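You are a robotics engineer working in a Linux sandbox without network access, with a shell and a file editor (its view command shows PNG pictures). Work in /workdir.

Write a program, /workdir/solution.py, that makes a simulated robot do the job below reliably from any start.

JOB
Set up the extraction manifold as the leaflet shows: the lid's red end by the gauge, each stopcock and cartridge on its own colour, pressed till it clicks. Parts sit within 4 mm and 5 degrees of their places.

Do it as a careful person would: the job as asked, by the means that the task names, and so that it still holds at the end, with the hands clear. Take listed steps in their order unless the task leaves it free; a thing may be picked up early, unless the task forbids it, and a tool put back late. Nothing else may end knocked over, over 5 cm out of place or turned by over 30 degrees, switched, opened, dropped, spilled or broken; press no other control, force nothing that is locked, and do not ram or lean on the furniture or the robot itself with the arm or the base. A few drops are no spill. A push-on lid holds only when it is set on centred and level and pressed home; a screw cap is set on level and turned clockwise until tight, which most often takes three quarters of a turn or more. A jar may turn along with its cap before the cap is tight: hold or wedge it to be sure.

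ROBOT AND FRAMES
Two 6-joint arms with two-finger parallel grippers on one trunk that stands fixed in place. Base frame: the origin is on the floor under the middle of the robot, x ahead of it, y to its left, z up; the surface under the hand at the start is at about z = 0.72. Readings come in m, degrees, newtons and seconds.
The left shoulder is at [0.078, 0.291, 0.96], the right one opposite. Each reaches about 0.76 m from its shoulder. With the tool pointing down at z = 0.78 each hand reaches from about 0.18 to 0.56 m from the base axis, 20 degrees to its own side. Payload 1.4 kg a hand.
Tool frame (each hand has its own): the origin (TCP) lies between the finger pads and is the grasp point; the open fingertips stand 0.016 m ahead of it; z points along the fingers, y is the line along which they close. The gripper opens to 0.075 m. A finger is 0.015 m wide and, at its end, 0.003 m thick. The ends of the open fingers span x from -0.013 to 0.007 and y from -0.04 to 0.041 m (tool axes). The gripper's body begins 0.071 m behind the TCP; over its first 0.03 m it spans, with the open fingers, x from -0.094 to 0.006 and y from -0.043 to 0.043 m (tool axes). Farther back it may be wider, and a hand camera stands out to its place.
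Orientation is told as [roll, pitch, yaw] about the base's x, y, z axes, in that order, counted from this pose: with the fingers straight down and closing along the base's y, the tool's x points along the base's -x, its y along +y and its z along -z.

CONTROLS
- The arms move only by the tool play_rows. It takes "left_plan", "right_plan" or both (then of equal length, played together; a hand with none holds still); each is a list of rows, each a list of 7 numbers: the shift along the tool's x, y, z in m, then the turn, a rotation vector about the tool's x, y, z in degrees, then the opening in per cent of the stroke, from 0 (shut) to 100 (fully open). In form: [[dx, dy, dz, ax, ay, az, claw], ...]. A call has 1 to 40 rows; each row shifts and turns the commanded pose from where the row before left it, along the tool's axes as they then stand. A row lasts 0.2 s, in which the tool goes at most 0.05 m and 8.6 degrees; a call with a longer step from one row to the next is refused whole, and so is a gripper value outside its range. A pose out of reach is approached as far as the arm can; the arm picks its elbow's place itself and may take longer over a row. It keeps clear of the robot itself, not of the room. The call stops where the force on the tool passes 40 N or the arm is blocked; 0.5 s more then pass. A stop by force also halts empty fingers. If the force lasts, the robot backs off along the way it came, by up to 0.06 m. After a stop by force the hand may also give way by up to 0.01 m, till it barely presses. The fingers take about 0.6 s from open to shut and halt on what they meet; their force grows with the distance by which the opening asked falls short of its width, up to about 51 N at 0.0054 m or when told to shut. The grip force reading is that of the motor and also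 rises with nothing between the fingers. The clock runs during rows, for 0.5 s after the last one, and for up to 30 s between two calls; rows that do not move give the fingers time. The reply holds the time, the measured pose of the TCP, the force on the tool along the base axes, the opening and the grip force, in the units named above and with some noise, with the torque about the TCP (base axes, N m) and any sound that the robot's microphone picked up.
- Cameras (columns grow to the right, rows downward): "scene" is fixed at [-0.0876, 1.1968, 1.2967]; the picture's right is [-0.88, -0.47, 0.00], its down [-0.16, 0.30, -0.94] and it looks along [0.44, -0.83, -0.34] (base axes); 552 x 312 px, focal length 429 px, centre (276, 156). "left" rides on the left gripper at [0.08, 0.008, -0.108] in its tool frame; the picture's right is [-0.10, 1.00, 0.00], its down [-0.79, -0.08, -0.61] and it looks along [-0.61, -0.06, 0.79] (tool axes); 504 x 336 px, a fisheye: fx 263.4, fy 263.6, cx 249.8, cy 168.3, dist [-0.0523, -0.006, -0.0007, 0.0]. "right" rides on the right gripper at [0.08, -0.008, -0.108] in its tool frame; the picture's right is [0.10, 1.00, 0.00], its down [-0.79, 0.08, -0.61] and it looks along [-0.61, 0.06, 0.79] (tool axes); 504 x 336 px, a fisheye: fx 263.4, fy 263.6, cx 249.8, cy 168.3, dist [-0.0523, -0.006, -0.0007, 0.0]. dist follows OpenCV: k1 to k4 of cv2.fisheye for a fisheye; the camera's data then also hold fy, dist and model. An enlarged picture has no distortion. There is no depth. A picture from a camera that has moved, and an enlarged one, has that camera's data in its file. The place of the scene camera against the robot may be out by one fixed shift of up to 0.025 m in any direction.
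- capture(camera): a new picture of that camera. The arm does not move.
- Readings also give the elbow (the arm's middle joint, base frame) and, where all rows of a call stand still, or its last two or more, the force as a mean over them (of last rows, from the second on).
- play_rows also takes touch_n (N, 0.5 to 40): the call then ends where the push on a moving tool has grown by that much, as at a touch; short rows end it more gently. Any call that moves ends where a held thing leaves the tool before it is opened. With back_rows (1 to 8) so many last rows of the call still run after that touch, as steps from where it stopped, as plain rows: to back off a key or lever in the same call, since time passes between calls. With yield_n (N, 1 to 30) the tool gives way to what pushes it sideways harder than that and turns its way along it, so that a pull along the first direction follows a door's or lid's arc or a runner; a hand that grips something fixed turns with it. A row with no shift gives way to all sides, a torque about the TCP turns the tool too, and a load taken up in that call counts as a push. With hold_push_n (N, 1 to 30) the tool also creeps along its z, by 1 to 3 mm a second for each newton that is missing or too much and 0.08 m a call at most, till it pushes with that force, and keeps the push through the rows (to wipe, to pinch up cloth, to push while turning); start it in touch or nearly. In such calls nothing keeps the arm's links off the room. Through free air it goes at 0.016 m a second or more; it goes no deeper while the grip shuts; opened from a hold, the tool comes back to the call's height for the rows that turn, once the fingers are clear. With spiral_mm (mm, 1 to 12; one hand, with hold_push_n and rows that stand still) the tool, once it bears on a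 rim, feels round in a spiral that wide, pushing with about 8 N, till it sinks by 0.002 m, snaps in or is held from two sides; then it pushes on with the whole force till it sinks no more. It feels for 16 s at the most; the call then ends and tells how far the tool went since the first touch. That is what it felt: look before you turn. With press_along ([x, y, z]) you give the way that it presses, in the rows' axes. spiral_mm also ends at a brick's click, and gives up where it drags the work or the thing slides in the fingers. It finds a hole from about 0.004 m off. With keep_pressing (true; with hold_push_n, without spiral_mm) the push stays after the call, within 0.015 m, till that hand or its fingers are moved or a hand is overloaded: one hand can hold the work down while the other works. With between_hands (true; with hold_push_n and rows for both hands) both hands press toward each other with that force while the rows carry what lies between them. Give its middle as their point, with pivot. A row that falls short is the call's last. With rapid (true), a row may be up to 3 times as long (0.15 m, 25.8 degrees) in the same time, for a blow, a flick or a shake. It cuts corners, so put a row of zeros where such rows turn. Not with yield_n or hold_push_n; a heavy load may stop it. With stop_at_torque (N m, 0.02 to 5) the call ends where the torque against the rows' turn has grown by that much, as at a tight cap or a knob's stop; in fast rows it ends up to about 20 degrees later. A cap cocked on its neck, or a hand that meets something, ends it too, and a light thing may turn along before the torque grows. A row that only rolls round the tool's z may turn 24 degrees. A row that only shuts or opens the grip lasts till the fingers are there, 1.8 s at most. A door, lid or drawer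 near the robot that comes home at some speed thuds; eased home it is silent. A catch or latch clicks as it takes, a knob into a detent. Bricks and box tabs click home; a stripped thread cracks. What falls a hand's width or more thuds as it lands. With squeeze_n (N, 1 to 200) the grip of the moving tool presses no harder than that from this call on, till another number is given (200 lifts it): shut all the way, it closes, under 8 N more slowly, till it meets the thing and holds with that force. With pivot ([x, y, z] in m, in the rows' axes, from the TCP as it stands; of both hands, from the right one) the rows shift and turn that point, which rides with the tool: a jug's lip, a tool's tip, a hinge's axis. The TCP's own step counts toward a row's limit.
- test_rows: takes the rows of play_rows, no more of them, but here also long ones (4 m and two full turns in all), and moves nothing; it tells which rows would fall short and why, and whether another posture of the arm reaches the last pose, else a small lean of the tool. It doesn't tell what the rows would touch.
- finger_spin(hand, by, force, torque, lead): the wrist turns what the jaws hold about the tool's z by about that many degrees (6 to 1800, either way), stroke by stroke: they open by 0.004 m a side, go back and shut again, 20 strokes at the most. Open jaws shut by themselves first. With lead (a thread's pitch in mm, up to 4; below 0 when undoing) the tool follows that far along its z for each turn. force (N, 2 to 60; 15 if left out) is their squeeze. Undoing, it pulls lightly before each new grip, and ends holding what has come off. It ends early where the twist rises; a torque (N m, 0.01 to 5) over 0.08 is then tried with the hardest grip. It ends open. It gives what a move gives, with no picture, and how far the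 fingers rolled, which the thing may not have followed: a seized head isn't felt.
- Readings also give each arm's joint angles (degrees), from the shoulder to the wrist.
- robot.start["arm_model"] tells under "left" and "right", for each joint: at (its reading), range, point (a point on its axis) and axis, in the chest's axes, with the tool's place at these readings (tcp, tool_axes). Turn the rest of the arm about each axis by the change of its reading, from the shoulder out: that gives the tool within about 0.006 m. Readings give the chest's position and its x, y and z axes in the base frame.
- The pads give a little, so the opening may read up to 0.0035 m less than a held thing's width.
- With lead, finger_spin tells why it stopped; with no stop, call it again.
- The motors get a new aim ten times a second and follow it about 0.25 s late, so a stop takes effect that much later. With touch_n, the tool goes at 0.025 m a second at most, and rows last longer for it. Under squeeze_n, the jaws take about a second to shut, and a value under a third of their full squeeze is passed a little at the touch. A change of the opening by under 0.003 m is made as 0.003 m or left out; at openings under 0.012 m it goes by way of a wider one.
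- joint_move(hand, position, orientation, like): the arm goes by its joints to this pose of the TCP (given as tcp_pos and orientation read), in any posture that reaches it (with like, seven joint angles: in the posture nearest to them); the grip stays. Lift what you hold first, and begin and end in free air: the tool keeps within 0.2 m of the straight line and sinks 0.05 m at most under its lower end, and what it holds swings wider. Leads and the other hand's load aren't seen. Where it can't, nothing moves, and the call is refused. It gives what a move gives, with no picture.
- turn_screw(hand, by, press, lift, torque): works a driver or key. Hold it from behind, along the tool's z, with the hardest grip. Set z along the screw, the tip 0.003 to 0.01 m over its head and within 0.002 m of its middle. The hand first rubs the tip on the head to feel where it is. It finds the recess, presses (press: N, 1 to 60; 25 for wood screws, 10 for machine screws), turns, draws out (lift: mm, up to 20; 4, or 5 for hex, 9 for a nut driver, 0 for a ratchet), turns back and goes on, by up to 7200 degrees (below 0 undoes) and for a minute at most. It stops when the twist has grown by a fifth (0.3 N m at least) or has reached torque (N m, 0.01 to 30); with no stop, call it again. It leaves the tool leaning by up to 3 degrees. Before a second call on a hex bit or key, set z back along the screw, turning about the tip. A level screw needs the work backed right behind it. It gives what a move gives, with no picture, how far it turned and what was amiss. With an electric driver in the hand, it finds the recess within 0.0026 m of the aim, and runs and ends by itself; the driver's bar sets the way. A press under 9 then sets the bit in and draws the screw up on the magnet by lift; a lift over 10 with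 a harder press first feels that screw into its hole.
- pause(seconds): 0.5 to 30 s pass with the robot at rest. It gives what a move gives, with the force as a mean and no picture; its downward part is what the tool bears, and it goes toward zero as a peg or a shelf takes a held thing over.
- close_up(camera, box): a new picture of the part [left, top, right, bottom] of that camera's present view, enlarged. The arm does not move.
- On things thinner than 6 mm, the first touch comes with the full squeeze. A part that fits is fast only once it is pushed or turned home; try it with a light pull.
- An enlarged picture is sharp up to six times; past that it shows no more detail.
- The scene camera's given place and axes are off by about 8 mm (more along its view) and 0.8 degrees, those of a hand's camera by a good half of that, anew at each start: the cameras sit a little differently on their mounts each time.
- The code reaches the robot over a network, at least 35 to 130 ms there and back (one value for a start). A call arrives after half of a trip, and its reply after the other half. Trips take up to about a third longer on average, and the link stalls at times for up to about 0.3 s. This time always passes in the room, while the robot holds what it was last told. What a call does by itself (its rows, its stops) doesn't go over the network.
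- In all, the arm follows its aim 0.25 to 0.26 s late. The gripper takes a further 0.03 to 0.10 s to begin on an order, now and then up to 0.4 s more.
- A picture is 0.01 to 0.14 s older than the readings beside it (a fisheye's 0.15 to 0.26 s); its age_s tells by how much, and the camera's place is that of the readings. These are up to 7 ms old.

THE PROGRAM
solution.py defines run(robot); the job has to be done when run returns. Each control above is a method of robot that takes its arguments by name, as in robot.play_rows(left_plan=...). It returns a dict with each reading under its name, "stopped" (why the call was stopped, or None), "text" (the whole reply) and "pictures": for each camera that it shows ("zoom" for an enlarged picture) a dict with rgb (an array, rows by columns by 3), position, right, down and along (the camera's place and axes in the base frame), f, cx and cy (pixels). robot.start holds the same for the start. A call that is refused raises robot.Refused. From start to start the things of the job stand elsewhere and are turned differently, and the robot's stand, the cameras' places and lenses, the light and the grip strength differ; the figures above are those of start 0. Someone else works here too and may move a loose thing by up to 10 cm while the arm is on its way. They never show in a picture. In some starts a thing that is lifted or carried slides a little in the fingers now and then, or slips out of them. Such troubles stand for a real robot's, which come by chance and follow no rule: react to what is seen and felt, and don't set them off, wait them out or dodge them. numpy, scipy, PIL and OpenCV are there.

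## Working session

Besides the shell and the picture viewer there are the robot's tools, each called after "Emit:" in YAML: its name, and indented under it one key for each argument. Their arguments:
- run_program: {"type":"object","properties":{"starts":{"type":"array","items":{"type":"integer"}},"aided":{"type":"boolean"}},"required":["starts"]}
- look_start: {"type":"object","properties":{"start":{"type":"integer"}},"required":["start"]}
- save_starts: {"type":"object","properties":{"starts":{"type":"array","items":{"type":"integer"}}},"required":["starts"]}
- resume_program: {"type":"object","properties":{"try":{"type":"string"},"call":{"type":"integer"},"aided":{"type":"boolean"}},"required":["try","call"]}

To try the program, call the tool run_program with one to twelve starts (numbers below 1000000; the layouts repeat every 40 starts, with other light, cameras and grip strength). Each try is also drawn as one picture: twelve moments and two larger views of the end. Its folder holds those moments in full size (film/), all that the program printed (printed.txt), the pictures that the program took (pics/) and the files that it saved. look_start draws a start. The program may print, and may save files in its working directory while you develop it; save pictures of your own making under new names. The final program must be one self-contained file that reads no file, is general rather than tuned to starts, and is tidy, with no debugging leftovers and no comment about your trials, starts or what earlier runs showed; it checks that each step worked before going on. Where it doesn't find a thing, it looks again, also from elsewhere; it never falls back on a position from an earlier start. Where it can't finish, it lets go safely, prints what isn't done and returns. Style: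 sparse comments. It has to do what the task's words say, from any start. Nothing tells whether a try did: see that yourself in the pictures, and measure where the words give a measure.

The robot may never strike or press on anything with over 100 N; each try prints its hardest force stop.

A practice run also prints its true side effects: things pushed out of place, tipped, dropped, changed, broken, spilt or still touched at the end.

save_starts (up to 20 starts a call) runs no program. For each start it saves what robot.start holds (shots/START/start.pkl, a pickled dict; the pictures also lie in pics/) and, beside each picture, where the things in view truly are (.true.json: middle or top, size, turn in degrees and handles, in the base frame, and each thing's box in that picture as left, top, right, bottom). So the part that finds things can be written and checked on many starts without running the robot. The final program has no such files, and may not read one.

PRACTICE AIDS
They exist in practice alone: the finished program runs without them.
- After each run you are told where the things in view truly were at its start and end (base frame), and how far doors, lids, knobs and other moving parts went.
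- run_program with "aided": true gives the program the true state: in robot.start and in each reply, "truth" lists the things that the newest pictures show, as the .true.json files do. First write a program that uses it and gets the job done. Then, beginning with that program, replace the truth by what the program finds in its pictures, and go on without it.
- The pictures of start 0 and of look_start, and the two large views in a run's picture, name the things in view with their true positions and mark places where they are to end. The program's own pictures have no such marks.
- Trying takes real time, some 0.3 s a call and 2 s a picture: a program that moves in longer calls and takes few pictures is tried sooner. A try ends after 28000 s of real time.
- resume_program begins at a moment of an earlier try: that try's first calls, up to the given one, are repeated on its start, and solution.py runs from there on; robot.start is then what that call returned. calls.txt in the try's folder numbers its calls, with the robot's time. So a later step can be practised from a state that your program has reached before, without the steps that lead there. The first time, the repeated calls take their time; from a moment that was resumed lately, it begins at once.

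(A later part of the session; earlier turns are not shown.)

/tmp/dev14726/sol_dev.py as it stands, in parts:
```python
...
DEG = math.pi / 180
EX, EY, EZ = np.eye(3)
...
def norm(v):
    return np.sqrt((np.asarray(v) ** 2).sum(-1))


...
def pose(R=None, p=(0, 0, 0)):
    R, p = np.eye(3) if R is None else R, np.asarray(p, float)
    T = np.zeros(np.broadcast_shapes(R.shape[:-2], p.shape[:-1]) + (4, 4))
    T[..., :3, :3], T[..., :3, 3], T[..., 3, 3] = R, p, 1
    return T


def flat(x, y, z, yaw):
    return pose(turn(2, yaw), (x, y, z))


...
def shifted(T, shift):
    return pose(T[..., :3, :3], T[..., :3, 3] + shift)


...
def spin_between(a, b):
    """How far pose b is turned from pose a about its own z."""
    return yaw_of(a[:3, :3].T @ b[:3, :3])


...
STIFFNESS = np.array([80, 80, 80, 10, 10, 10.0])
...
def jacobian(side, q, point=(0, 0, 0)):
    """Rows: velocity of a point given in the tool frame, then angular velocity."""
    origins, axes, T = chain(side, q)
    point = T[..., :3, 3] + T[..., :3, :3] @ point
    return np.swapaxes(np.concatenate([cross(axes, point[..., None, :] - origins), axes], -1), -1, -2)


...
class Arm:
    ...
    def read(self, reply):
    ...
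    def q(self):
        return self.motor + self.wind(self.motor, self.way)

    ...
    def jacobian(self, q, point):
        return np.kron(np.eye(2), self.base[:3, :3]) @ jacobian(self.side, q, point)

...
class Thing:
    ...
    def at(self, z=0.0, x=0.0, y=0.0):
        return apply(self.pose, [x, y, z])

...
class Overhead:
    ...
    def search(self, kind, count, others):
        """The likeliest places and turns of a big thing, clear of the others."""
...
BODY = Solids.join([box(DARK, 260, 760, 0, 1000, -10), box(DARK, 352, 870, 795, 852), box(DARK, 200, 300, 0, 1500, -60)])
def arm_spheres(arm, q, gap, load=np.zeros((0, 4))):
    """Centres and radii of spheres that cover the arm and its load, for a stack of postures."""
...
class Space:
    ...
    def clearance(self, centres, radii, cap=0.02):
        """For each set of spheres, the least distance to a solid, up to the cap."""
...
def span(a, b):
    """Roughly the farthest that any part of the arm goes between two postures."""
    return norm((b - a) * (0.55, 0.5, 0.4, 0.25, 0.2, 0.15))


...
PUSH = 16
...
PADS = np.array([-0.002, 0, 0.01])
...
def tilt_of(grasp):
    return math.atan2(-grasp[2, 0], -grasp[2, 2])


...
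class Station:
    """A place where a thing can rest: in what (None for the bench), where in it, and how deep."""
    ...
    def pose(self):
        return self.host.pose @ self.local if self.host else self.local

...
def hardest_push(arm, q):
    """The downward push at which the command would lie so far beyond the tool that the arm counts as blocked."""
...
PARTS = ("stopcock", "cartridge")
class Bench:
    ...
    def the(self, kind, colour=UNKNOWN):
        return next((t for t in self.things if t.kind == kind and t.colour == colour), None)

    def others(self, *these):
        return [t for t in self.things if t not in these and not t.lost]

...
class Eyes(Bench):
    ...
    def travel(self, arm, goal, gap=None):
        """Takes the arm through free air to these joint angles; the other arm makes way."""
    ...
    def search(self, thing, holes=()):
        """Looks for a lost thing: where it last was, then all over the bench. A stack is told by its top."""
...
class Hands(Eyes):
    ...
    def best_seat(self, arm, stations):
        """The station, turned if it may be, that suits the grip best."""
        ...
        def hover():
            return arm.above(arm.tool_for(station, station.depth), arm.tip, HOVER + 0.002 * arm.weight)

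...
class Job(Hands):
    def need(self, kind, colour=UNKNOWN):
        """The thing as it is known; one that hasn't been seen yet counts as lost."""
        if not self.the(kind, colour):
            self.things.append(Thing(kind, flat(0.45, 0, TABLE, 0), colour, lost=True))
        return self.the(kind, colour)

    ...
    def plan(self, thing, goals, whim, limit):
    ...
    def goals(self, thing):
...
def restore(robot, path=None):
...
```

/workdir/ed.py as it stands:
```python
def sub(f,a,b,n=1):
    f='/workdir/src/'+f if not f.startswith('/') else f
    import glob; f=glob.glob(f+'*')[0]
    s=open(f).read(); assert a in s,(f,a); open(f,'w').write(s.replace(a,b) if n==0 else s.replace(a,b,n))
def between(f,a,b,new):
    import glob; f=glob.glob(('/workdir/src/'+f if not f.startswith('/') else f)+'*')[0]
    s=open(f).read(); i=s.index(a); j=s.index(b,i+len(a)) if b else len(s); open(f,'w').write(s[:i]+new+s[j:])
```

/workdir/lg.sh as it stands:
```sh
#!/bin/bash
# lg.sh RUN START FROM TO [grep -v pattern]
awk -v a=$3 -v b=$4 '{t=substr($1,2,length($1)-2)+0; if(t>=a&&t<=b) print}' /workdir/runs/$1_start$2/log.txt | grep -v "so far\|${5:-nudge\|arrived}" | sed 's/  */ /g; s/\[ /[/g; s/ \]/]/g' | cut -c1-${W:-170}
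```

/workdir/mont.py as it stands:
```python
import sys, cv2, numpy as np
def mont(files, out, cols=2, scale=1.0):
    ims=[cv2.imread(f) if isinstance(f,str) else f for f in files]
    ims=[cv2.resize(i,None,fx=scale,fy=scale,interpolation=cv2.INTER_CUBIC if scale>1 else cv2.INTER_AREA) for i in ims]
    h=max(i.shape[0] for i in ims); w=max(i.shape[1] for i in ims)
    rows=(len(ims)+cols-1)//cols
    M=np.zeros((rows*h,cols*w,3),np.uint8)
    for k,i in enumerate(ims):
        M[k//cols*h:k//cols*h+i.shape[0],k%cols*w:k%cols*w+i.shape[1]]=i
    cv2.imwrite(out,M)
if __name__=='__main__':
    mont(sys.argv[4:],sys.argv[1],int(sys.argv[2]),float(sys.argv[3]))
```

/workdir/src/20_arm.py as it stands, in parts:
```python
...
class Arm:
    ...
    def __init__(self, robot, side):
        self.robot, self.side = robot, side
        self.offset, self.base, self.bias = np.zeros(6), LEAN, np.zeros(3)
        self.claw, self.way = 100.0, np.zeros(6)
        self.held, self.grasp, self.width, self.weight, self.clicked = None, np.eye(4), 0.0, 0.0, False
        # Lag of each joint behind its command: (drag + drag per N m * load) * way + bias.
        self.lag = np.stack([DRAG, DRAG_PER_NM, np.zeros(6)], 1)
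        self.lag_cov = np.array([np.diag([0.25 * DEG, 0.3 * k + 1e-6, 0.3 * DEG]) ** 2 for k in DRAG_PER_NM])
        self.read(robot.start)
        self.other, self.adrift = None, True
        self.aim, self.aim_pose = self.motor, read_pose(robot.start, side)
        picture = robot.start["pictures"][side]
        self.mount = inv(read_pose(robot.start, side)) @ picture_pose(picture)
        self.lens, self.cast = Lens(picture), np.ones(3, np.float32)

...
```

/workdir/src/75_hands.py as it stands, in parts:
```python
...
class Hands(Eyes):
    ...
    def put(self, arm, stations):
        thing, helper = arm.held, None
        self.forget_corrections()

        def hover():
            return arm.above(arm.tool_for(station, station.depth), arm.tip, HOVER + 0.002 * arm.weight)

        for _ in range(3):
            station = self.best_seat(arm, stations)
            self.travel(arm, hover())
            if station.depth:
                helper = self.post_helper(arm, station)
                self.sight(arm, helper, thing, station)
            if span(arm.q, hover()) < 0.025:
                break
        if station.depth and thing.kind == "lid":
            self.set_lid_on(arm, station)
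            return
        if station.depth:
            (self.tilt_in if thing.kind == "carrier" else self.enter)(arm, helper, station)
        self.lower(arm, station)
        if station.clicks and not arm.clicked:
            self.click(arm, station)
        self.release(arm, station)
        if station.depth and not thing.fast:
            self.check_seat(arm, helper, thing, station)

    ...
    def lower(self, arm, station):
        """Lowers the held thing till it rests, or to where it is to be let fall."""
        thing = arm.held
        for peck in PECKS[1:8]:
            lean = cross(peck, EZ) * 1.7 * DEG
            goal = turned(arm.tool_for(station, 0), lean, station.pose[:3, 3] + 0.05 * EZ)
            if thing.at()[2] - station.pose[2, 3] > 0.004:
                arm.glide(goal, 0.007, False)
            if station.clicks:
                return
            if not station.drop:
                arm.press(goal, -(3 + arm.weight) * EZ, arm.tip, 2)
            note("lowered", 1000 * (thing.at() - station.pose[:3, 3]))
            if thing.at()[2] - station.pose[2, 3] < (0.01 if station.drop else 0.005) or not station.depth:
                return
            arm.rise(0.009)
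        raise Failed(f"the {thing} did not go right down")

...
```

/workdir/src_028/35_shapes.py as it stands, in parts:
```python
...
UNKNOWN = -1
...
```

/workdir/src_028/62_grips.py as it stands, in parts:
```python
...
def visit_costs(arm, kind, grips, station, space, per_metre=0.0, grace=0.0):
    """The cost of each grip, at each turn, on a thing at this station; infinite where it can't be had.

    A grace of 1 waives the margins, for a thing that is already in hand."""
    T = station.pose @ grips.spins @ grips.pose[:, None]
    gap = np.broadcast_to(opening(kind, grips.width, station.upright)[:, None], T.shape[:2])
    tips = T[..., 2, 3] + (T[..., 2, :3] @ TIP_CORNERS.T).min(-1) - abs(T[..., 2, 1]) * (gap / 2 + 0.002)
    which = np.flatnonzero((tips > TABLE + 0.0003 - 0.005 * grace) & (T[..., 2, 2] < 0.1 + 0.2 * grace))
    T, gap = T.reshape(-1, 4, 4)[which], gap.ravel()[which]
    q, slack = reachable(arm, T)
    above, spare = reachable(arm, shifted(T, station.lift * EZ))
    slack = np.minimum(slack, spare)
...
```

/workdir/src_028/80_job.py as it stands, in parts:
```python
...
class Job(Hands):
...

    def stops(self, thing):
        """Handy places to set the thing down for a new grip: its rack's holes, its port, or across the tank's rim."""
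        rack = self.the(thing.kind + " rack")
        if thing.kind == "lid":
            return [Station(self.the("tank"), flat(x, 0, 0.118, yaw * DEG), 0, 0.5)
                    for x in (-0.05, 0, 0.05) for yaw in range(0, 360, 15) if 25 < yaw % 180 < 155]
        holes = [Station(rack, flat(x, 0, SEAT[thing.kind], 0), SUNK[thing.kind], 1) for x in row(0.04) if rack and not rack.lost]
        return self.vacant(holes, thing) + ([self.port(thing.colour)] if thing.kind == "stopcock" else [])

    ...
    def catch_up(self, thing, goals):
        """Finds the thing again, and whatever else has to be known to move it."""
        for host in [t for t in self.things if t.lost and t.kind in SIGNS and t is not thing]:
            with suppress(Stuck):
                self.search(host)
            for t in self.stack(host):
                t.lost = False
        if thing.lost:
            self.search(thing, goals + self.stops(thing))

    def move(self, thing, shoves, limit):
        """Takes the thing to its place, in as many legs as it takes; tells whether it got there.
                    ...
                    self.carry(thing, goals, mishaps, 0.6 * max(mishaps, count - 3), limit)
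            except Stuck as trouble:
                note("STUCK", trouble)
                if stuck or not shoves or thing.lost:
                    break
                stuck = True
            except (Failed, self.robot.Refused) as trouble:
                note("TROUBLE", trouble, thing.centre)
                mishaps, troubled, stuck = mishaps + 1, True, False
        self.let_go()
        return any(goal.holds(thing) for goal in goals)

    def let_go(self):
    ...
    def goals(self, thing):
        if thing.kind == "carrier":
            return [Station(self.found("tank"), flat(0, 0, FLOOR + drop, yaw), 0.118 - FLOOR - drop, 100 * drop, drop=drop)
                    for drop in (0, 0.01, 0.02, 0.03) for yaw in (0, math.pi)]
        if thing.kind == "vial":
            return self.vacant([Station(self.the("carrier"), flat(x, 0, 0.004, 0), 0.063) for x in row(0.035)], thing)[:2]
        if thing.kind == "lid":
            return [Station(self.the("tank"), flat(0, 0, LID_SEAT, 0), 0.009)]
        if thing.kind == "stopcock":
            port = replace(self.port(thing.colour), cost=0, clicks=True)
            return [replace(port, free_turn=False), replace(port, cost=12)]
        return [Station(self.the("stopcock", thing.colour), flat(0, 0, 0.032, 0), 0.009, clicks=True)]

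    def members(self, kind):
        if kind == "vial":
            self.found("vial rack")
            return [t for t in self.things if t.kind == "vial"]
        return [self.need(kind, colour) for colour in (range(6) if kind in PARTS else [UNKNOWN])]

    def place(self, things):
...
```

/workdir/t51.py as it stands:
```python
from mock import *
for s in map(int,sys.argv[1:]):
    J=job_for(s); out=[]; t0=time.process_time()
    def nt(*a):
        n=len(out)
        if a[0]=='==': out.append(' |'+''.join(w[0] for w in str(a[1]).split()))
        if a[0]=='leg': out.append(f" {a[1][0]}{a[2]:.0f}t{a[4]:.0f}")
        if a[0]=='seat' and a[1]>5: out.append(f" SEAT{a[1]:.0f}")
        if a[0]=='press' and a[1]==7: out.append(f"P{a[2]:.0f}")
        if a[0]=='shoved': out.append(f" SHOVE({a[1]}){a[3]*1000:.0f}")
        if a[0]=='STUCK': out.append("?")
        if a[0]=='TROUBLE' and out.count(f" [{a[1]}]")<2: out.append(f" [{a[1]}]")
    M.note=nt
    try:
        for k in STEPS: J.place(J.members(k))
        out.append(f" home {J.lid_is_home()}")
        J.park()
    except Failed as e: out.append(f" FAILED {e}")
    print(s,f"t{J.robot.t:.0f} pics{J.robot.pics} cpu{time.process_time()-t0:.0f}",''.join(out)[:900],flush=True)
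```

```bash
cd /workdir; grep -c "meet the other arm" runs/*/log.txt | grep -v ":0"; W=150 ./lg.sh 028 268 835 1031 "nudge\|arrived\|watch\|anchored\|travel\|aimed\|dipped\|leave\|sight lid\|press" | head -50;  W=150 ./lg.sh 028 37 1085 1247 "nudge\|arrived\|watch\|anchored\|travel\|aimed\|dipped\|leave\|sight lid\|press" | head -50
```

```text
runs/013_start2/log.txt:1
runs/017_start0/log.txt:1
runs/018_start2/log.txt:4
runs/018_start3/log.txt:2
runs/018_start8/log.txt:4
[837] fit89 spot yellow stopcock q0.80 [-0.67 -1.34 1.55] [0.68 0.87 105.59]
[837] leg left 0.2217 tilt 30 [-4.9 8.48 39.53] w0.013 to lid [0.53 0.14 0.85]
[840] fit90 spot yellow stopcock q0.79 [-0.36 -1.44 1.17] [0.12 0.02 -105.38]
[842] fit91 spot yellow stopcock q0.72 0.79/200 0.67/196 [0.16 0.04 0.14] [0.03 -0.04 0.17]
[849] shut 0.0115 [-0.04 0. -0.62] -0.321
[851] fit92 hold yellow stopcock q0.25 [2.12 -0.6 -1.86] [-0.75 -1.26 2.23]
[851] seat 0.3296 lid 0 0
[859] fit93 sight yellow stopcock q0.59 0.63/66 0.60/155 [-0.83 -0.19 0.44] [1.15 -1.38 -27.32]
[864] fit94 sight yellow stopcock q0.62 0.71/68 0.59/153 [0.24 0.18 -0.14] [-0.05 0.05 -0.7]
[868] PECK stopcock lid 0 [-1. 0.29 -9.01]
[874] SAYS heard: snap
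[879] CHECKPOINT yellow stopcock call 584 cpu 90 wall 1605
[879] == green stopcock 0 5
[879] leg left 8.502 tilt 70 [10.49 -6.06 40.38] w0.013 to lid [0.57 0.14 0.85]
[894] fit95 spot green stopcock q0.83 [-0.2 -3.95 -2.31] [-4.35 0.23 0.23]
[896] fit96 spot green stopcock q0.82 0.85/221 0.82/222 [0.15 -0.36 -0.3] [-0.15 0.15 -0.]
[903] shut 0.0118 [1. -0. -1.78] -0.06399
[904] fit97 hold green stopcock q0.84 [1.55 -0.44 0.66] [-1.71 0.34 -0.39]
[904] seat 2.233 lid -97.5 0
[919] fit98 sight green stopcock q0.80 0.77/76 0.84/163 [0.55 0.26 -0.01] [-0.03 -0.27 -0.82]
[925] fit99 sight green stopcock q0.76 0.70/76 0.80/171 [0.35 0.22 0.] [-0.02 -0.09 -0.17]
[934] PECK stopcock lid 0 [3.41 -2.4 -2.32]
[936] fit100 sight green stopcock q0.78 0.76/79 0.82/161 [-0.34 -0.25 0.03] [-0.23 0.02 -0.07]
[942] fit101 sight green stopcock q0.78 0.72/80 0.83/160 [-0.16 -0.17 -0.02] [-0.05 0.02 -0.01]
[952] PECK stopcock lid 1 [0.11 -0.23 -10.17]
[953] lowered [0.2 -0.72 -0.14]
[957] fit102 sight green stopcock q0.69 0.63/100 0.75/168 [0.29 1.03 0.88] [-0.64 0.75 -0.13]
[957] SEATED green stopcock [0.35 0.01 1.37] [-0.3 -1.03 0.11]
[957] leg left 1.656 tilt 55 [-7.47 -9.73 40.67] w0.013 to lid [0.57 0.14 0.85]
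[968] fit103 spot green stopcock q0.78 [0.15 -0.06 1.06] [-0.8 0.06 1.24]
[970] fit104 spot green stopcock q0.72 0.78/212 0.67/204 [0.55 -0.1 0.] [0.25 0.12 0.11]
[978] shut 0.0118 [-2.07 0. -1.29] -0.3968
[979] fit105 hold green stopcock q0.53 [0.73 -0.01 2.19] [1.42 -0.19 -2.56]
[979] seat 1.087 lid 0 0
[990] fit106 sight green stopcock q0.65 0.73/66 0.64/149 [0.13 0.11 -0.09] [0.47 0.07 -25.08]
[996] fit107 sight green stopcock q0.66 0.72/66 0.65/144 [-0.2 -0.17 0.06] [0.02 -0.1 0.78]
[1004] PECK stopcock lid 0 [0.22 -0.4 -2.3]
[1007] fit108 sight green stopcock q0.68 0.72/64 0.68/148 [-0.06 -0.12 -0.02] [-0.09 0.03 -0.36]
[1013] fit109 sight green stopcock q0.67 0.75/63 0.66/138 [0.09 0.06 0.01] [0.03 0.02 0.13]
[1023] PECK stopcock lid 1 [-0.63 1.41 -10.69]
[1027] SAYS heard: snap
[1031] CHECKPOINT green stopcock call 691 cpu 108 wall 1845
[1031] == blue stopcock 0 5
[1031] leg right 14.89 tilt -75 [10.06 -7.72 2.78] w0.0047 to None [0.41 -0.01 0.73]
[1085] lowered [0.5 -0.62 0.87]
[1089] fit114 sight blue stopcock q0.68 0.63/79 0.73/138 [-1.94 3.12 0.03] [-0.2 0.07 6.12]
[1089] SEATED blue stopcock [-0.58 -1.17 0.64] [0.11 -0.04 6.37]
[1089] leg left 2.088 tilt 55 [1.6 12.16 40.67] w0.013 to lid [0.59 0.25 0.85]
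[1103] fit115 spot blue stopcock q0.67 [-0.59 -3.98 1.64] [-1.04 -0.37 29.19]
[1103] leg left 4.901 tilt 30 [9.05 3.75 44.53] w0.013 to stopcock rack [0.41 -0.14 0.73]
[1108] fit116 spot blue stopcock q0.75 [0.75 -1.64 1.92] [0.13 -0.38 -28.47]
[1111] fit117 spot blue stopcock q0.78 0.80/162 0.78/139 [0.06 0.24 0.17] [-0.05 -0.01 0.06]
[1121] shut 0.0112 [-0.78 -0. 0.67] -0.5739
[1123] fit118 hold blue stopcock q0.54 [0.79 0.77 0.56] [-0.89 -0.3 14.3]
[1123] seat 0.2752 stopcock rack -30 0
[1132] fit119 sight blue stopcock q0.76 0.77/121 0.79/103 [0.27 -0.13 0.17] [0. -0.91 -27.41]
[1132] fit119 sight stopcock rack q0.68 0.75/298 0.57/138 [2.57 -1.18 -2.58] [-0.05 -0.24 0.05]
[1134] fit120 sight blue stopcock q0.78 0.73/120 0.88/96 [-0.2 -0.17 -0.16] [0.06 0.07 1.17]
[1134] fit120 sight stopcock rack q0.69 0.75/292 0.60/135 [-1.32 -0.36 -0.05] [0.06 0.07 0.24]
[1141] PECK stopcock stopcock rack 0 [-3.5 0.78 -10.37]
[1142] lowered [-2.76 0.9 -0.62]
[1147] fit121 sight blue stopcock q0.77 0.82/140 0.76/173 [-2.74 -0.14 0.39] [0.03 -0.1 -0.24]
[1147] fit121 sight stopcock rack q0.66 0.74/347 0.53/194 [-1.68 -0.53 0.31] [0.13 -0.19 -0.55]
[1147] SEATED blue stopcock [-0.16 0.58 0.22] [-0.04 0.13 0.31]
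[1147] leg left 0.2138 tilt 30 [-2.53 9.46 39.53] w0.013 to lid [0.59 0.25 0.85]
[1153] fit122 spot blue stopcock q0.90 [-0.8 -1.34 -1.95] [-0.38 -0.46 -1.2]
[1156] fit123 spot blue stopcock q0.90 0.90/153 0.92/147 [-0.72 -0.12 -0.21] [0.15 0.42 34.54]
[1164] shut 0.0118 [-1.54 -0. -1.65] 0.1755
[1166] fit124 hold blue stopcock q0.57 [0.39 0.27 0.48] [0.27 -0.4 0.56]
[1166] seat 7.254 stopcock rack -30 0
[1171] fit125 sight blue stopcock q0.68 0.71/99 0.68/84 [0.35 -0.46 -0.25] [0.42 -0.46 -33.4]
[1171] fit125 sight stopcock rack q0.75 0.76/294 0.77/188 [-0.08 -1.44 -3.03] [-0.16 -0.14 0.14]
[1180] PECK stopcock stopcock rack 0 [-3.31 3.06 -10.4]
[1181] lowered [-2.67 2.77 -0.11]
[1186] fit126 sight blue stopcock q0.82 0.79/135 0.87/161 [-3.61 0.44 0.89] [0.1 0.14 0.06]
[1186] fit126 sight stopcock rack q0.79 0.81/338 0.76/217 [-2.12 -0.05 0.74] [0.08 -0.14 -1.05]
[1186] SEATED blue stopcock [-0.19 0.64 0.24] [0.16 0.24 1.11]
[1186] leg left 0.1601 tilt 30 [-2.53 9.46 39.53] w0.013 to lid [0.59 0.25 0.85]
[1188] fit127 spot blue stopcock q0.87 [-1.06 -0.4 -2.75] [-0.74 -0.25 15.42]
[1188] leg left 0.1895 tilt 30 [-2.53 9.46 39.53] w0.013 to lid [0.59 0.25 0.85]
[1193] fit128 spot blue stopcock q0.82 0.83/160 0.84/158 [-1.05 0.23 -0.22] [0.55 0.7 23.94]
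[1200] shut 0.0118 [0.12 -0. 0.45] 0.6996
[1201] fit129 hold blue stopcock q0.52 [2.42 -1.53 -1.48] [0.24 0.04 4.48]
[1201] seat 4.624 lid 30 0
[1210] fit130 sight blue stopcock q0.61 0.69/92 0.57/95 [-2.26 2.87 2.36] [0.8 0.38 -43.62]
[1216] fit131 sight blue stopcock q0.62 0.73/94 0.54/81 [0.16 -0.21 -0.16] [0.34 0.38 -1.06]
[1224] PECK stopcock lid 0 [1.75 1.02 -1.76]
[1226] fit132 sight blue stopcock q0.61 0.70/101 0.55/101 [0.65 -0.98 -0.79] [-0.52 -0.49 1.04]
[1232] fit133 sight blue stopcock q0.62 0.69/104 0.57/104 [0.16 -0.21 -0.16] [0.04 -0.01 0.43]
[1236] PECK stopcock lid 1 [-0.27 0.77 -9.97]
[1242] SAYS heard: snap
[1247] CHECKPOINT blue stopcock call 816 cpu 141 wall 2078
[1247] == purple stopcock 0 5
[1247] leg left 4.087 tilt 62 [-10.7 -6.18 41.9] w0.013 to lid [0.62 0.27 0.85]
```

```bash
cd /workdir; R=runs/028_start268; S=runs/028_start37; python3 mont.py v/b.png 6 0.5 $R/f088_sight0.jpg $R/f088_sight1.jpg $R/f089_spot0.jpg $R/f090_spot0.jpg $R/f093_sight0.jpg $R/f093_sight1.jpg $R/f102_sight0.jpg $R/f102_sight1.jpg $R/f103_spot0.jpg $R/f104_spot1.jpg $R/f106_sight0.jpg $R/f106_sight1.jpg $S/f114_sight0.jpg $S/f114_sight1.jpg $S/f115_spot0.jpg $S/f116_spot0.jpg $S/f119_sight0.jpg $S/f119_sight1.jpg $S/f121_sight0.jpg $S/f121_sight1.jpg $S/f122_spot0.jpg $S/f123_spot1.jpg $S/f125_sight0.jpg $S/f125_sight1.jpg; W=150 ./lg.sh 028 268 800 837 "nudge\|arrived\|watch\|anchored\|travel\|aimed\|dipped\|leave\|sight lid\|press"
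```

```text
[811] fit86 sight yellow stopcock q0.58 0.49/115 0.67/151 [0.29 3.37 0.69] [-0.76 0.44 -7.61]
[814] fit87 sight yellow stopcock q0.72 0.72/110 0.75/156 [-0.48 -1.78 -0.4] [-0.6 -0.33 9.62]
[823] PECK stopcock lid 0 [-2.11 1.29 -10.03]
[824] lowered [-1.08 1.02 0.23]
[828] fit88 sight yellow stopcock q0.75 0.71/96 0.80/163 [-2.58 -0.24 1.37] [-0.3 0.4 0.88]
[828] SEATED yellow stopcock [-0.21 -0.13 1.66] [-0.13 0.06 0.96]
[828] leg left 0.8708 tilt 45 [-5.84 -10.11 42.36] w0.013 to lid [0.53 0.14 0.85]
[837] fit89 spot yellow stopcock q0.80 [-0.67 -1.34 1.55] [0.68 0.87 105.59]
[837] leg left 0.2217 tilt 30 [-4.9 8.48 39.53] w0.013 to lid [0.53 0.14 0.85]
```

View /workdir/v/b.png

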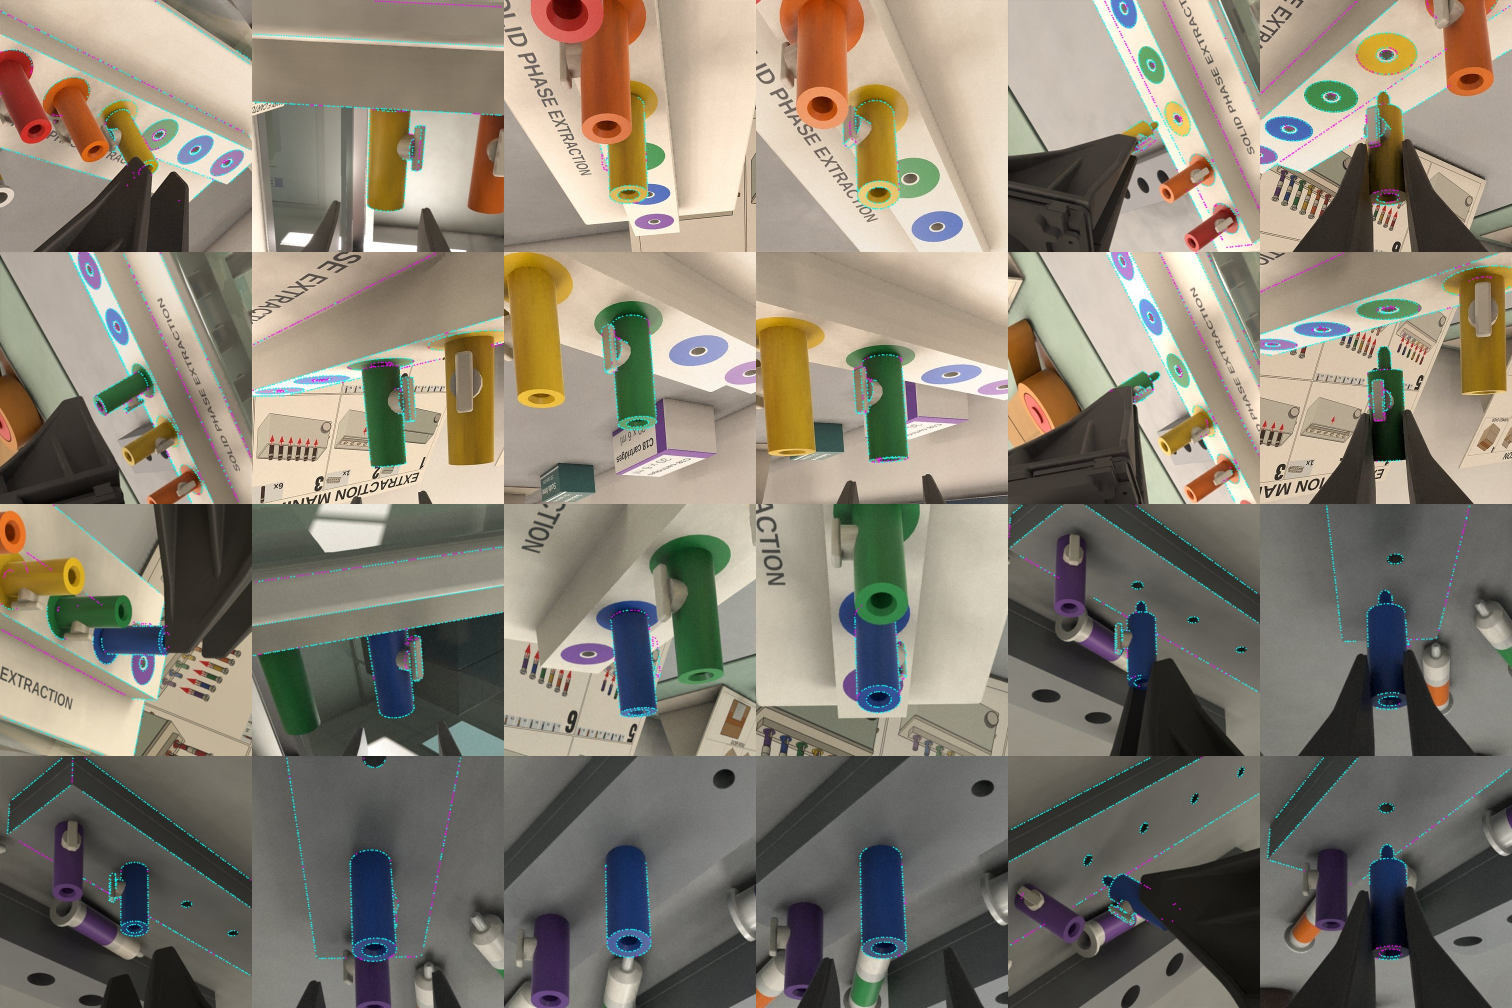

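```bash
cd /workdir; cat > t121.py <<'E'
import glob,re
tot=0;acc=[]
for f in sorted(glob.glob('runs/02[2-8]_start*/log.txt')):
    L=open(f).read().split('\n')
    seat=None;snap=None
    for i,l in enumerate(L):
        if '] seat ' in l: seat=l;snap=None;pe=None
        if 'heard: snap' in l: snap=i
        if 'PECK stopcock lid' in l: pe=l
        if '] lowered' in l and seat and ' lid ' in seat and pe:
            tot+=1
            if snap or any('heard: snap' in x for x in L[i:i+4]): acc.append((f[5:17],seat,pe))
print(tot,len(acc))
for a in acc: print(*a)
E
python3 t121.py; cat src/90_dev.py | sed -n 100,151p; cat t105.py
```

```text
179 1
028_start39/ [810] seat 0.1972 lid -52.5 0 [838] PECK stopcock lid 0 [  0.15  -0.29 -10.98]
    for a in job.arms:
        a.read(r)
    ref = lambda t: t and job.things.index(t)
    state = dict(things=[dict(vars(t), host=ref(t.host)) for t in job.things], posts=[astuple(p) for p in job.posts], marks=job.marks, outline=job.outline, time=r['time_s'], calls=DEV['calls'],
                 arms=[{k: vars(v) if k == 'lens' else ref(v) if k == 'held' else v for k, v in vars(a).items() if k not in ('robot', 'reply', 'other')} for a in job.arms])
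    pickle.dump(state, open(f"cp_{r['time_s']:.1f}.pkl", "wb"))
    note("CHECKPOINT", label, "call", DEV['calls'], f"cpu {time.process_time():.0f} wall {time.time() - DEV['t0']:.0f}")


def restore(robot, path=None):
    state = pickle.load(open(path or sorted(glob.glob(f"/workdir/runs/*_start{start_number()}*/cp_{robot.start['time_s']:.1f}.pkl"))[-1], "rb"))
    job = Job.__new__(Job)
    job.robot, job.things, job.posts, job.arms = robot, [Thing(**t) for t in state['things']], [Solids(*p) for p in state['posts']], []
    job.shoved = []
    job.marks = state.get('marks', np.array([p.pose[0, :3, 3] + (p.size[0, 2] - 0.01) * EZ for p in job.posts]))
    job.outline = state.get('outline', cv2.convexHull(np.float32([t.corners[:, :2] for t in job.things]).reshape(-1, 2))[:, 0])
    for t in job.things:
        t.host = None if t.host is None else job.things[t.host]
    for d in state['arms']:
        a = Arm.__new__(Arm)
        a.__dict__.update(d, robot=robot, lens=Lens.__new__(Lens), held=None if d['held'] is None else job.things[d['held']])
        a.lens.__dict__.update(d['lens'])
        if robot:
            a.read(robot.start)
            a.anchor()
        job.arms.append(a)
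    job.arms[0].other, job.arms[1].other = job.arms[::-1]
    DEV['calls'] = state['calls']
    return job


def start_number():
    import re
    return int(re.search(r"start(\d+)", os.getcwd()).group(1))


def dev_run(robot, steps):
    DEV['log'] = open("log.txt", "w")
    robot = Counted(robot)
    try:
        if robot.start['time_s'] > 1:
            job = restore(robot)
        else:
            job = Job(robot)
            job.take_stock()
            note("things", len(job.things))
            note_checkpoint(job, "survey")
        steps(job)
    except Exception as e:
        traceback.print_exc(file=DEV['log'])
        print("EXC", repr(e), "after", DEV['last'][-1][:100])
    note("cpu", time.process_time())
from t99 import *
def surveyed(d):
    cp=sorted(glob.glob(d+'/cp_*.pkl'),key=lambda s:float(s.split('_')[-1][:-4]))[0]
    J=restore(None,cp); M=moves(d)[:20]; V=[]
    for a in J.arms:
        P=sorted(glob.glob(f'{d}/pics/*_{a.side}.png'))[1:11]
        for p,m in zip(P,[m for m in M if m['side']==a.side]):
            pic=json.load(open(p[:-3]+'json')); pic['rgb']=cv2.imread(p)[...,::-1].copy()
            a.motor,a.way,a.gap=m['motor'],m['way'],m['gap']; V.append(View(pic,a))
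    return J,V
if __name__=='__main__':
  ims=[]
  for d in sorted(glob.glob('runs/02[012]_start*')+glob.glob('runs/018_start*')):
    J,V=surveyed(d); t=J.the('tank'); out=[]
    for T in t.pose, t.pose@flat(0,0,0,math.pi):
        h=replace(t,pose=T); vs=best_views(h,V,8)
        f=fit([h],on_bench(h),vs,[],0.004)
        O=[o for v in f.views for o in outlines_of([f.thing],v,[],0.002)]
        sc=np.concatenate([o.scores()[np.isin(o.k,(1,2,3))] for o in O])
        g=apply(T,GAUGE/1000)
        gl=np.mean([sample(v.balanced,v.project(g)).mean() for v in V if v.sees(v.project(g))]+[1])
        out.append(f"q{f.quality:.2f} fit {sc.mean():.2f}/{len(sc):3d} sum {sc.sum():4.0f} light {gl:.2f}")
    print(d[5:].ljust(12),round(yaw_of(t.pose)/DEG),*out,sep=' | ')
```

```bash
cd /workdir; cat > e132.py <<'E'
from ed import *
sub('20','''        self.other, self.adrift = None, True
''','''        self.other, self.adrift, self.upsets = None, True, []
''')
sub('62','''        if station.clicks:
            cost += np.maximum(PUSH - hardest_push(arm, q[keep]), 0) ** 2 / 8
''','''        if station.clicks:
            pressed = q[keep] - PUSH * jacobian(arm.side, q[keep], PADS)[:, 2] / STIFFNESS
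            cost += np.maximum(PUSH - hardest_push(arm, q[keep]), 0) ** 2 / 8
            cost += 300 * np.maximum(-0.005 - Space([BODY]).clearance(*arm_spheres(arm, pressed, gap[keep])), 0)
        for upset in arm.upsets:
            cost += 1.5 * np.exp(-(((T[keep] - upset) * (2, 2, 2, 20)) ** 2).sum((1, 2)))
''')
sub('62','''    A grace of 1 waives the margins, for a thing that is already in hand."""''','''    Poses close to where something went wrong cost more. A grace of 1 waives the margins, for a thing already in hand."""''')
sub('80','''                mishaps, troubled, stuck = mishaps + 1, True, False
''','''                mishaps, troubled, stuck = mishaps + 1, True, False
                for arm in self.arms:
                    arm.upsets = arm.upsets[-7:] + [arm.tool]
''')
sub('80','''        if thing.lost:
            self.search(thing, goals + self.stops(thing))
''','''        if thing.lost:
            sockets = [self.socket(t) for t in self.others(thing) if t.kind == "stopcock" and t.upright and thing.kind in PARTS]
            self.search(thing, goals + self.stops(thing) + sockets)
''')
sub('80','''    def stops(self, thing):''','''    def socket(self, stopcock):
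        return Station(stopcock, flat(0, 0, 0.032, 0), 0.009)

    def stops(self, thing):''')
sub('80','''        return [Station(self.the("stopcock", thing.colour), flat(0, 0, 0.032, 0), 0.009, clicks=True)]''','''        return [replace(self.socket(self.the("stopcock", thing.colour)), clicks=True)]''')
sub('80','''        return [self.need(kind, colour) for colour in (range(6) if kind in PARTS else [UNKNOWN])]
''','''        things = [self.need(kind, colour) for colour in (range(6) if kind in PARTS else [UNKNOWN])]
        # One whose nose sticks in another rides along with that one, and has its turn later.
        return sorted(things, key=lambda t: any(norm(t.at() - self.socket(other).pose[:3, 3]) < 0.008 for other in things))
''')
sub('75','''            station = self.best_seat(arm, stations)
            self.travel(arm, hover())
''','''            station = self.best_seat(arm, stations)
            planned = station.local
            self.travel(arm, hover())
''')
sub('75','''            if span(arm.q, hover()) < 0.025:
                break
        if station.depth and thing.kind == "lid":''','''            if span(arm.q, hover()) < 0.025 and (station.free_turn or abs(spin_between(planned, station.local)) < 4 * DEG):
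                break
        if station.depth and thing.kind == "lid":''')
sub('90','''        a.lens.__dict__.update(d['lens'])
''','''        a.lens.__dict__.update(d['lens'])
        a.upsets = d.get('upsets', [])
''')
E
PYTHONPATH=/workdir python3 e132.py; python3 build.py w; cat exp/w.py; sed -n 1,60p src/35_shapes.py | head -0; grep -n "class Thing" -A48 src/*.py | cut -d- -f3- | head -70
```

```text
3168 lines
whole_run = run
plain_move = Job.move


def capped_move(job, thing, shoves, limit):
    DEV['limit'] = min(DEV['t'] + (520 if thing.kind in SIGNS else 380), 2500)
    try:
        return plain_move(job, thing, shoves, limit)
    except TimeoutError:
        print("CAP", thing, round(DEV['t']))
        note("CAP", thing)
        if DEV['t'] > 2500 or thing.kind in SIGNS:
            raise
        DEV['limit'] = DEV['t'] + 100
        job.let_go()
        return True
    finally:
        DEV['limit'] = 2600


Job.move = capped_move


def run(robot):
    def steps(job):
        for kind in STEPS:
            try:
                job.place([t for t in job.members(kind) if not t.fast and (kind != "cartridge" or job.the("stopcock", t.colour).fast)])
            except Failed as e:
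                print("FAILED", e)
                if kind in SIGNS:
                    break
            if kind in PARTS and not job.lid_is_home():
                print("FAILED lid not level")
        job.park()
        print("DONE", round(DEV['t']))
    dev_run(robot, steps)
src/40_fit.py:8:class Thing:
    kind: str
    pose: np.ndarray
    colour: int = UNKNOWN
    host: "Thing" = None
    depth: float = 0.0
    lost: bool = False
    fast: bool = False

    def __str__(self):
        return self.kind if self.colour == UNKNOWN else f"{COLOURS[self.colour]} {self.kind}"

    @property
    def shape(self):
        return SHAPES[self.kind]

    @property
    def solids(self):
        own = self.shape.solids
        return replace(own, pose=self.pose @ own.pose, paint=np.where(own.paint == OWN, self.colour, own.paint))

    @property
    def hull(self):
        return replace(HULLS[self.kind], pose=self.pose @ HULLS[self.kind].pose)

    @property
    def axis(self):
        return self.pose[:3, 2]

    @property
    def upright(self):
        return self.pose[2, 2] > 0.7

    @property
    def root(self):
        return self.host.root if self.host else self

    def at(self, z=0.0, x=0.0, y=0.0):
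        return apply(self.pose, [x, y, z])

    @property
    def centre(self):
        return self.at(EXTENT[self.kind][2] / 2)

    @property
    def corners(self):
        return apply(self.pose, np.array(list(product((-0.5, 0.5), (-0.5, 0.5), (0, 1)))) * EXTENT[self.kind])

    def moved(self, change):
```

```bash
cd /workdir; (timeout 500 python3 t51.py 0 6 > m1.txt 2>&1 &  timeout 500 python3 t51.py 8 3 > m2.txt 2>&1; wait); tail -n 4 m1.txt m2.txt | cut -c1-200; cat > t122.py <<'E'
from dev import *
cp=sorted(glob.glob('runs/028_start269/cp_*.pkl'),key=lambda s:float(s.split('_')[-1][:-4]))
J=restore(None,[c for c in cp if float(c.split('_')[-1][:-4])<=1040][-1])
t=J.the('stopcock',5)
for k in range(4):
    leg=J.plan(t,J.goals(t),0,5+k); print(leg.cost,leg.arm.side,tilt_of(leg.grasp)/DEG,leg.station.host)
    leg.arm.upsets.append(shifted(t.pose@leg.grasp,0.02*EZ))
E
python3 t122.py
```

```text
==> m1.txt <==
0 t1043 pics161 cpu42  |c l1t20 |v l0t-0 |v l0t15 |v l0t15 |v l0t30 |v l0t30 |v l0t30 |l r6t50 l1t20 |rs l16t105 r4t-50 |os r10t-180 r5t-50 l0t30 |ys r6t70 l1t15 |gs l1t30 |bs r6t70 l1t30 |ps r13t-180
6 t1102 pics172 cpu41  |c l4t-10 |v l0t30 |v l0t30 |v l0t30 |v l0t30 |v l0t15 |v l0t30 |l r7t40 l1t40 |rs l10t90 l2t45 |os l6t70 l1t30 |ys r10t-180 l5t70 l1t30 |gs r4t30 l0t30 |bs r4t15 l0t30 |ps r6t8

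==> m2.txt <==
8 t1074 pics157 cpu42  |c l10t40 SEAT6 |v l0t45 |v r0t45 |v r0t30 |v r0t45 |v r0t45 |v l0t30 |l? |l? |l? SHOVE(lid)60 r8t30 r2t40 |rs r10t90 r1t45 |os r7t90 r2t45 |ys r2t45 |gs? |bs r9t-180 l4t62 |ps 
3 t1030 pics164 cpu41  |c l2t30 |v l0t30 |v l0t30 |v l0t30 |v l0t30 |v l0t30 |v l0t15 |l r6t50 l1t-0 |rs l5t70 l0t30 |os r7t-180 l1t62 |ys l6t-60 l0t30 |gs r9t-60 l1t62 |bs l5t80 l0t30 |ps r5t70 l0t-0
7.892380314450623 right -90.0 None
9.131969885752891 right -90.0 None
10.113696086838555 right -90.0 None
10.895155351587935 right -180.0 None
```

```bash
cd /workdir; rm -rf src_029; cp -r src src_029
```

```text
(no output)
```

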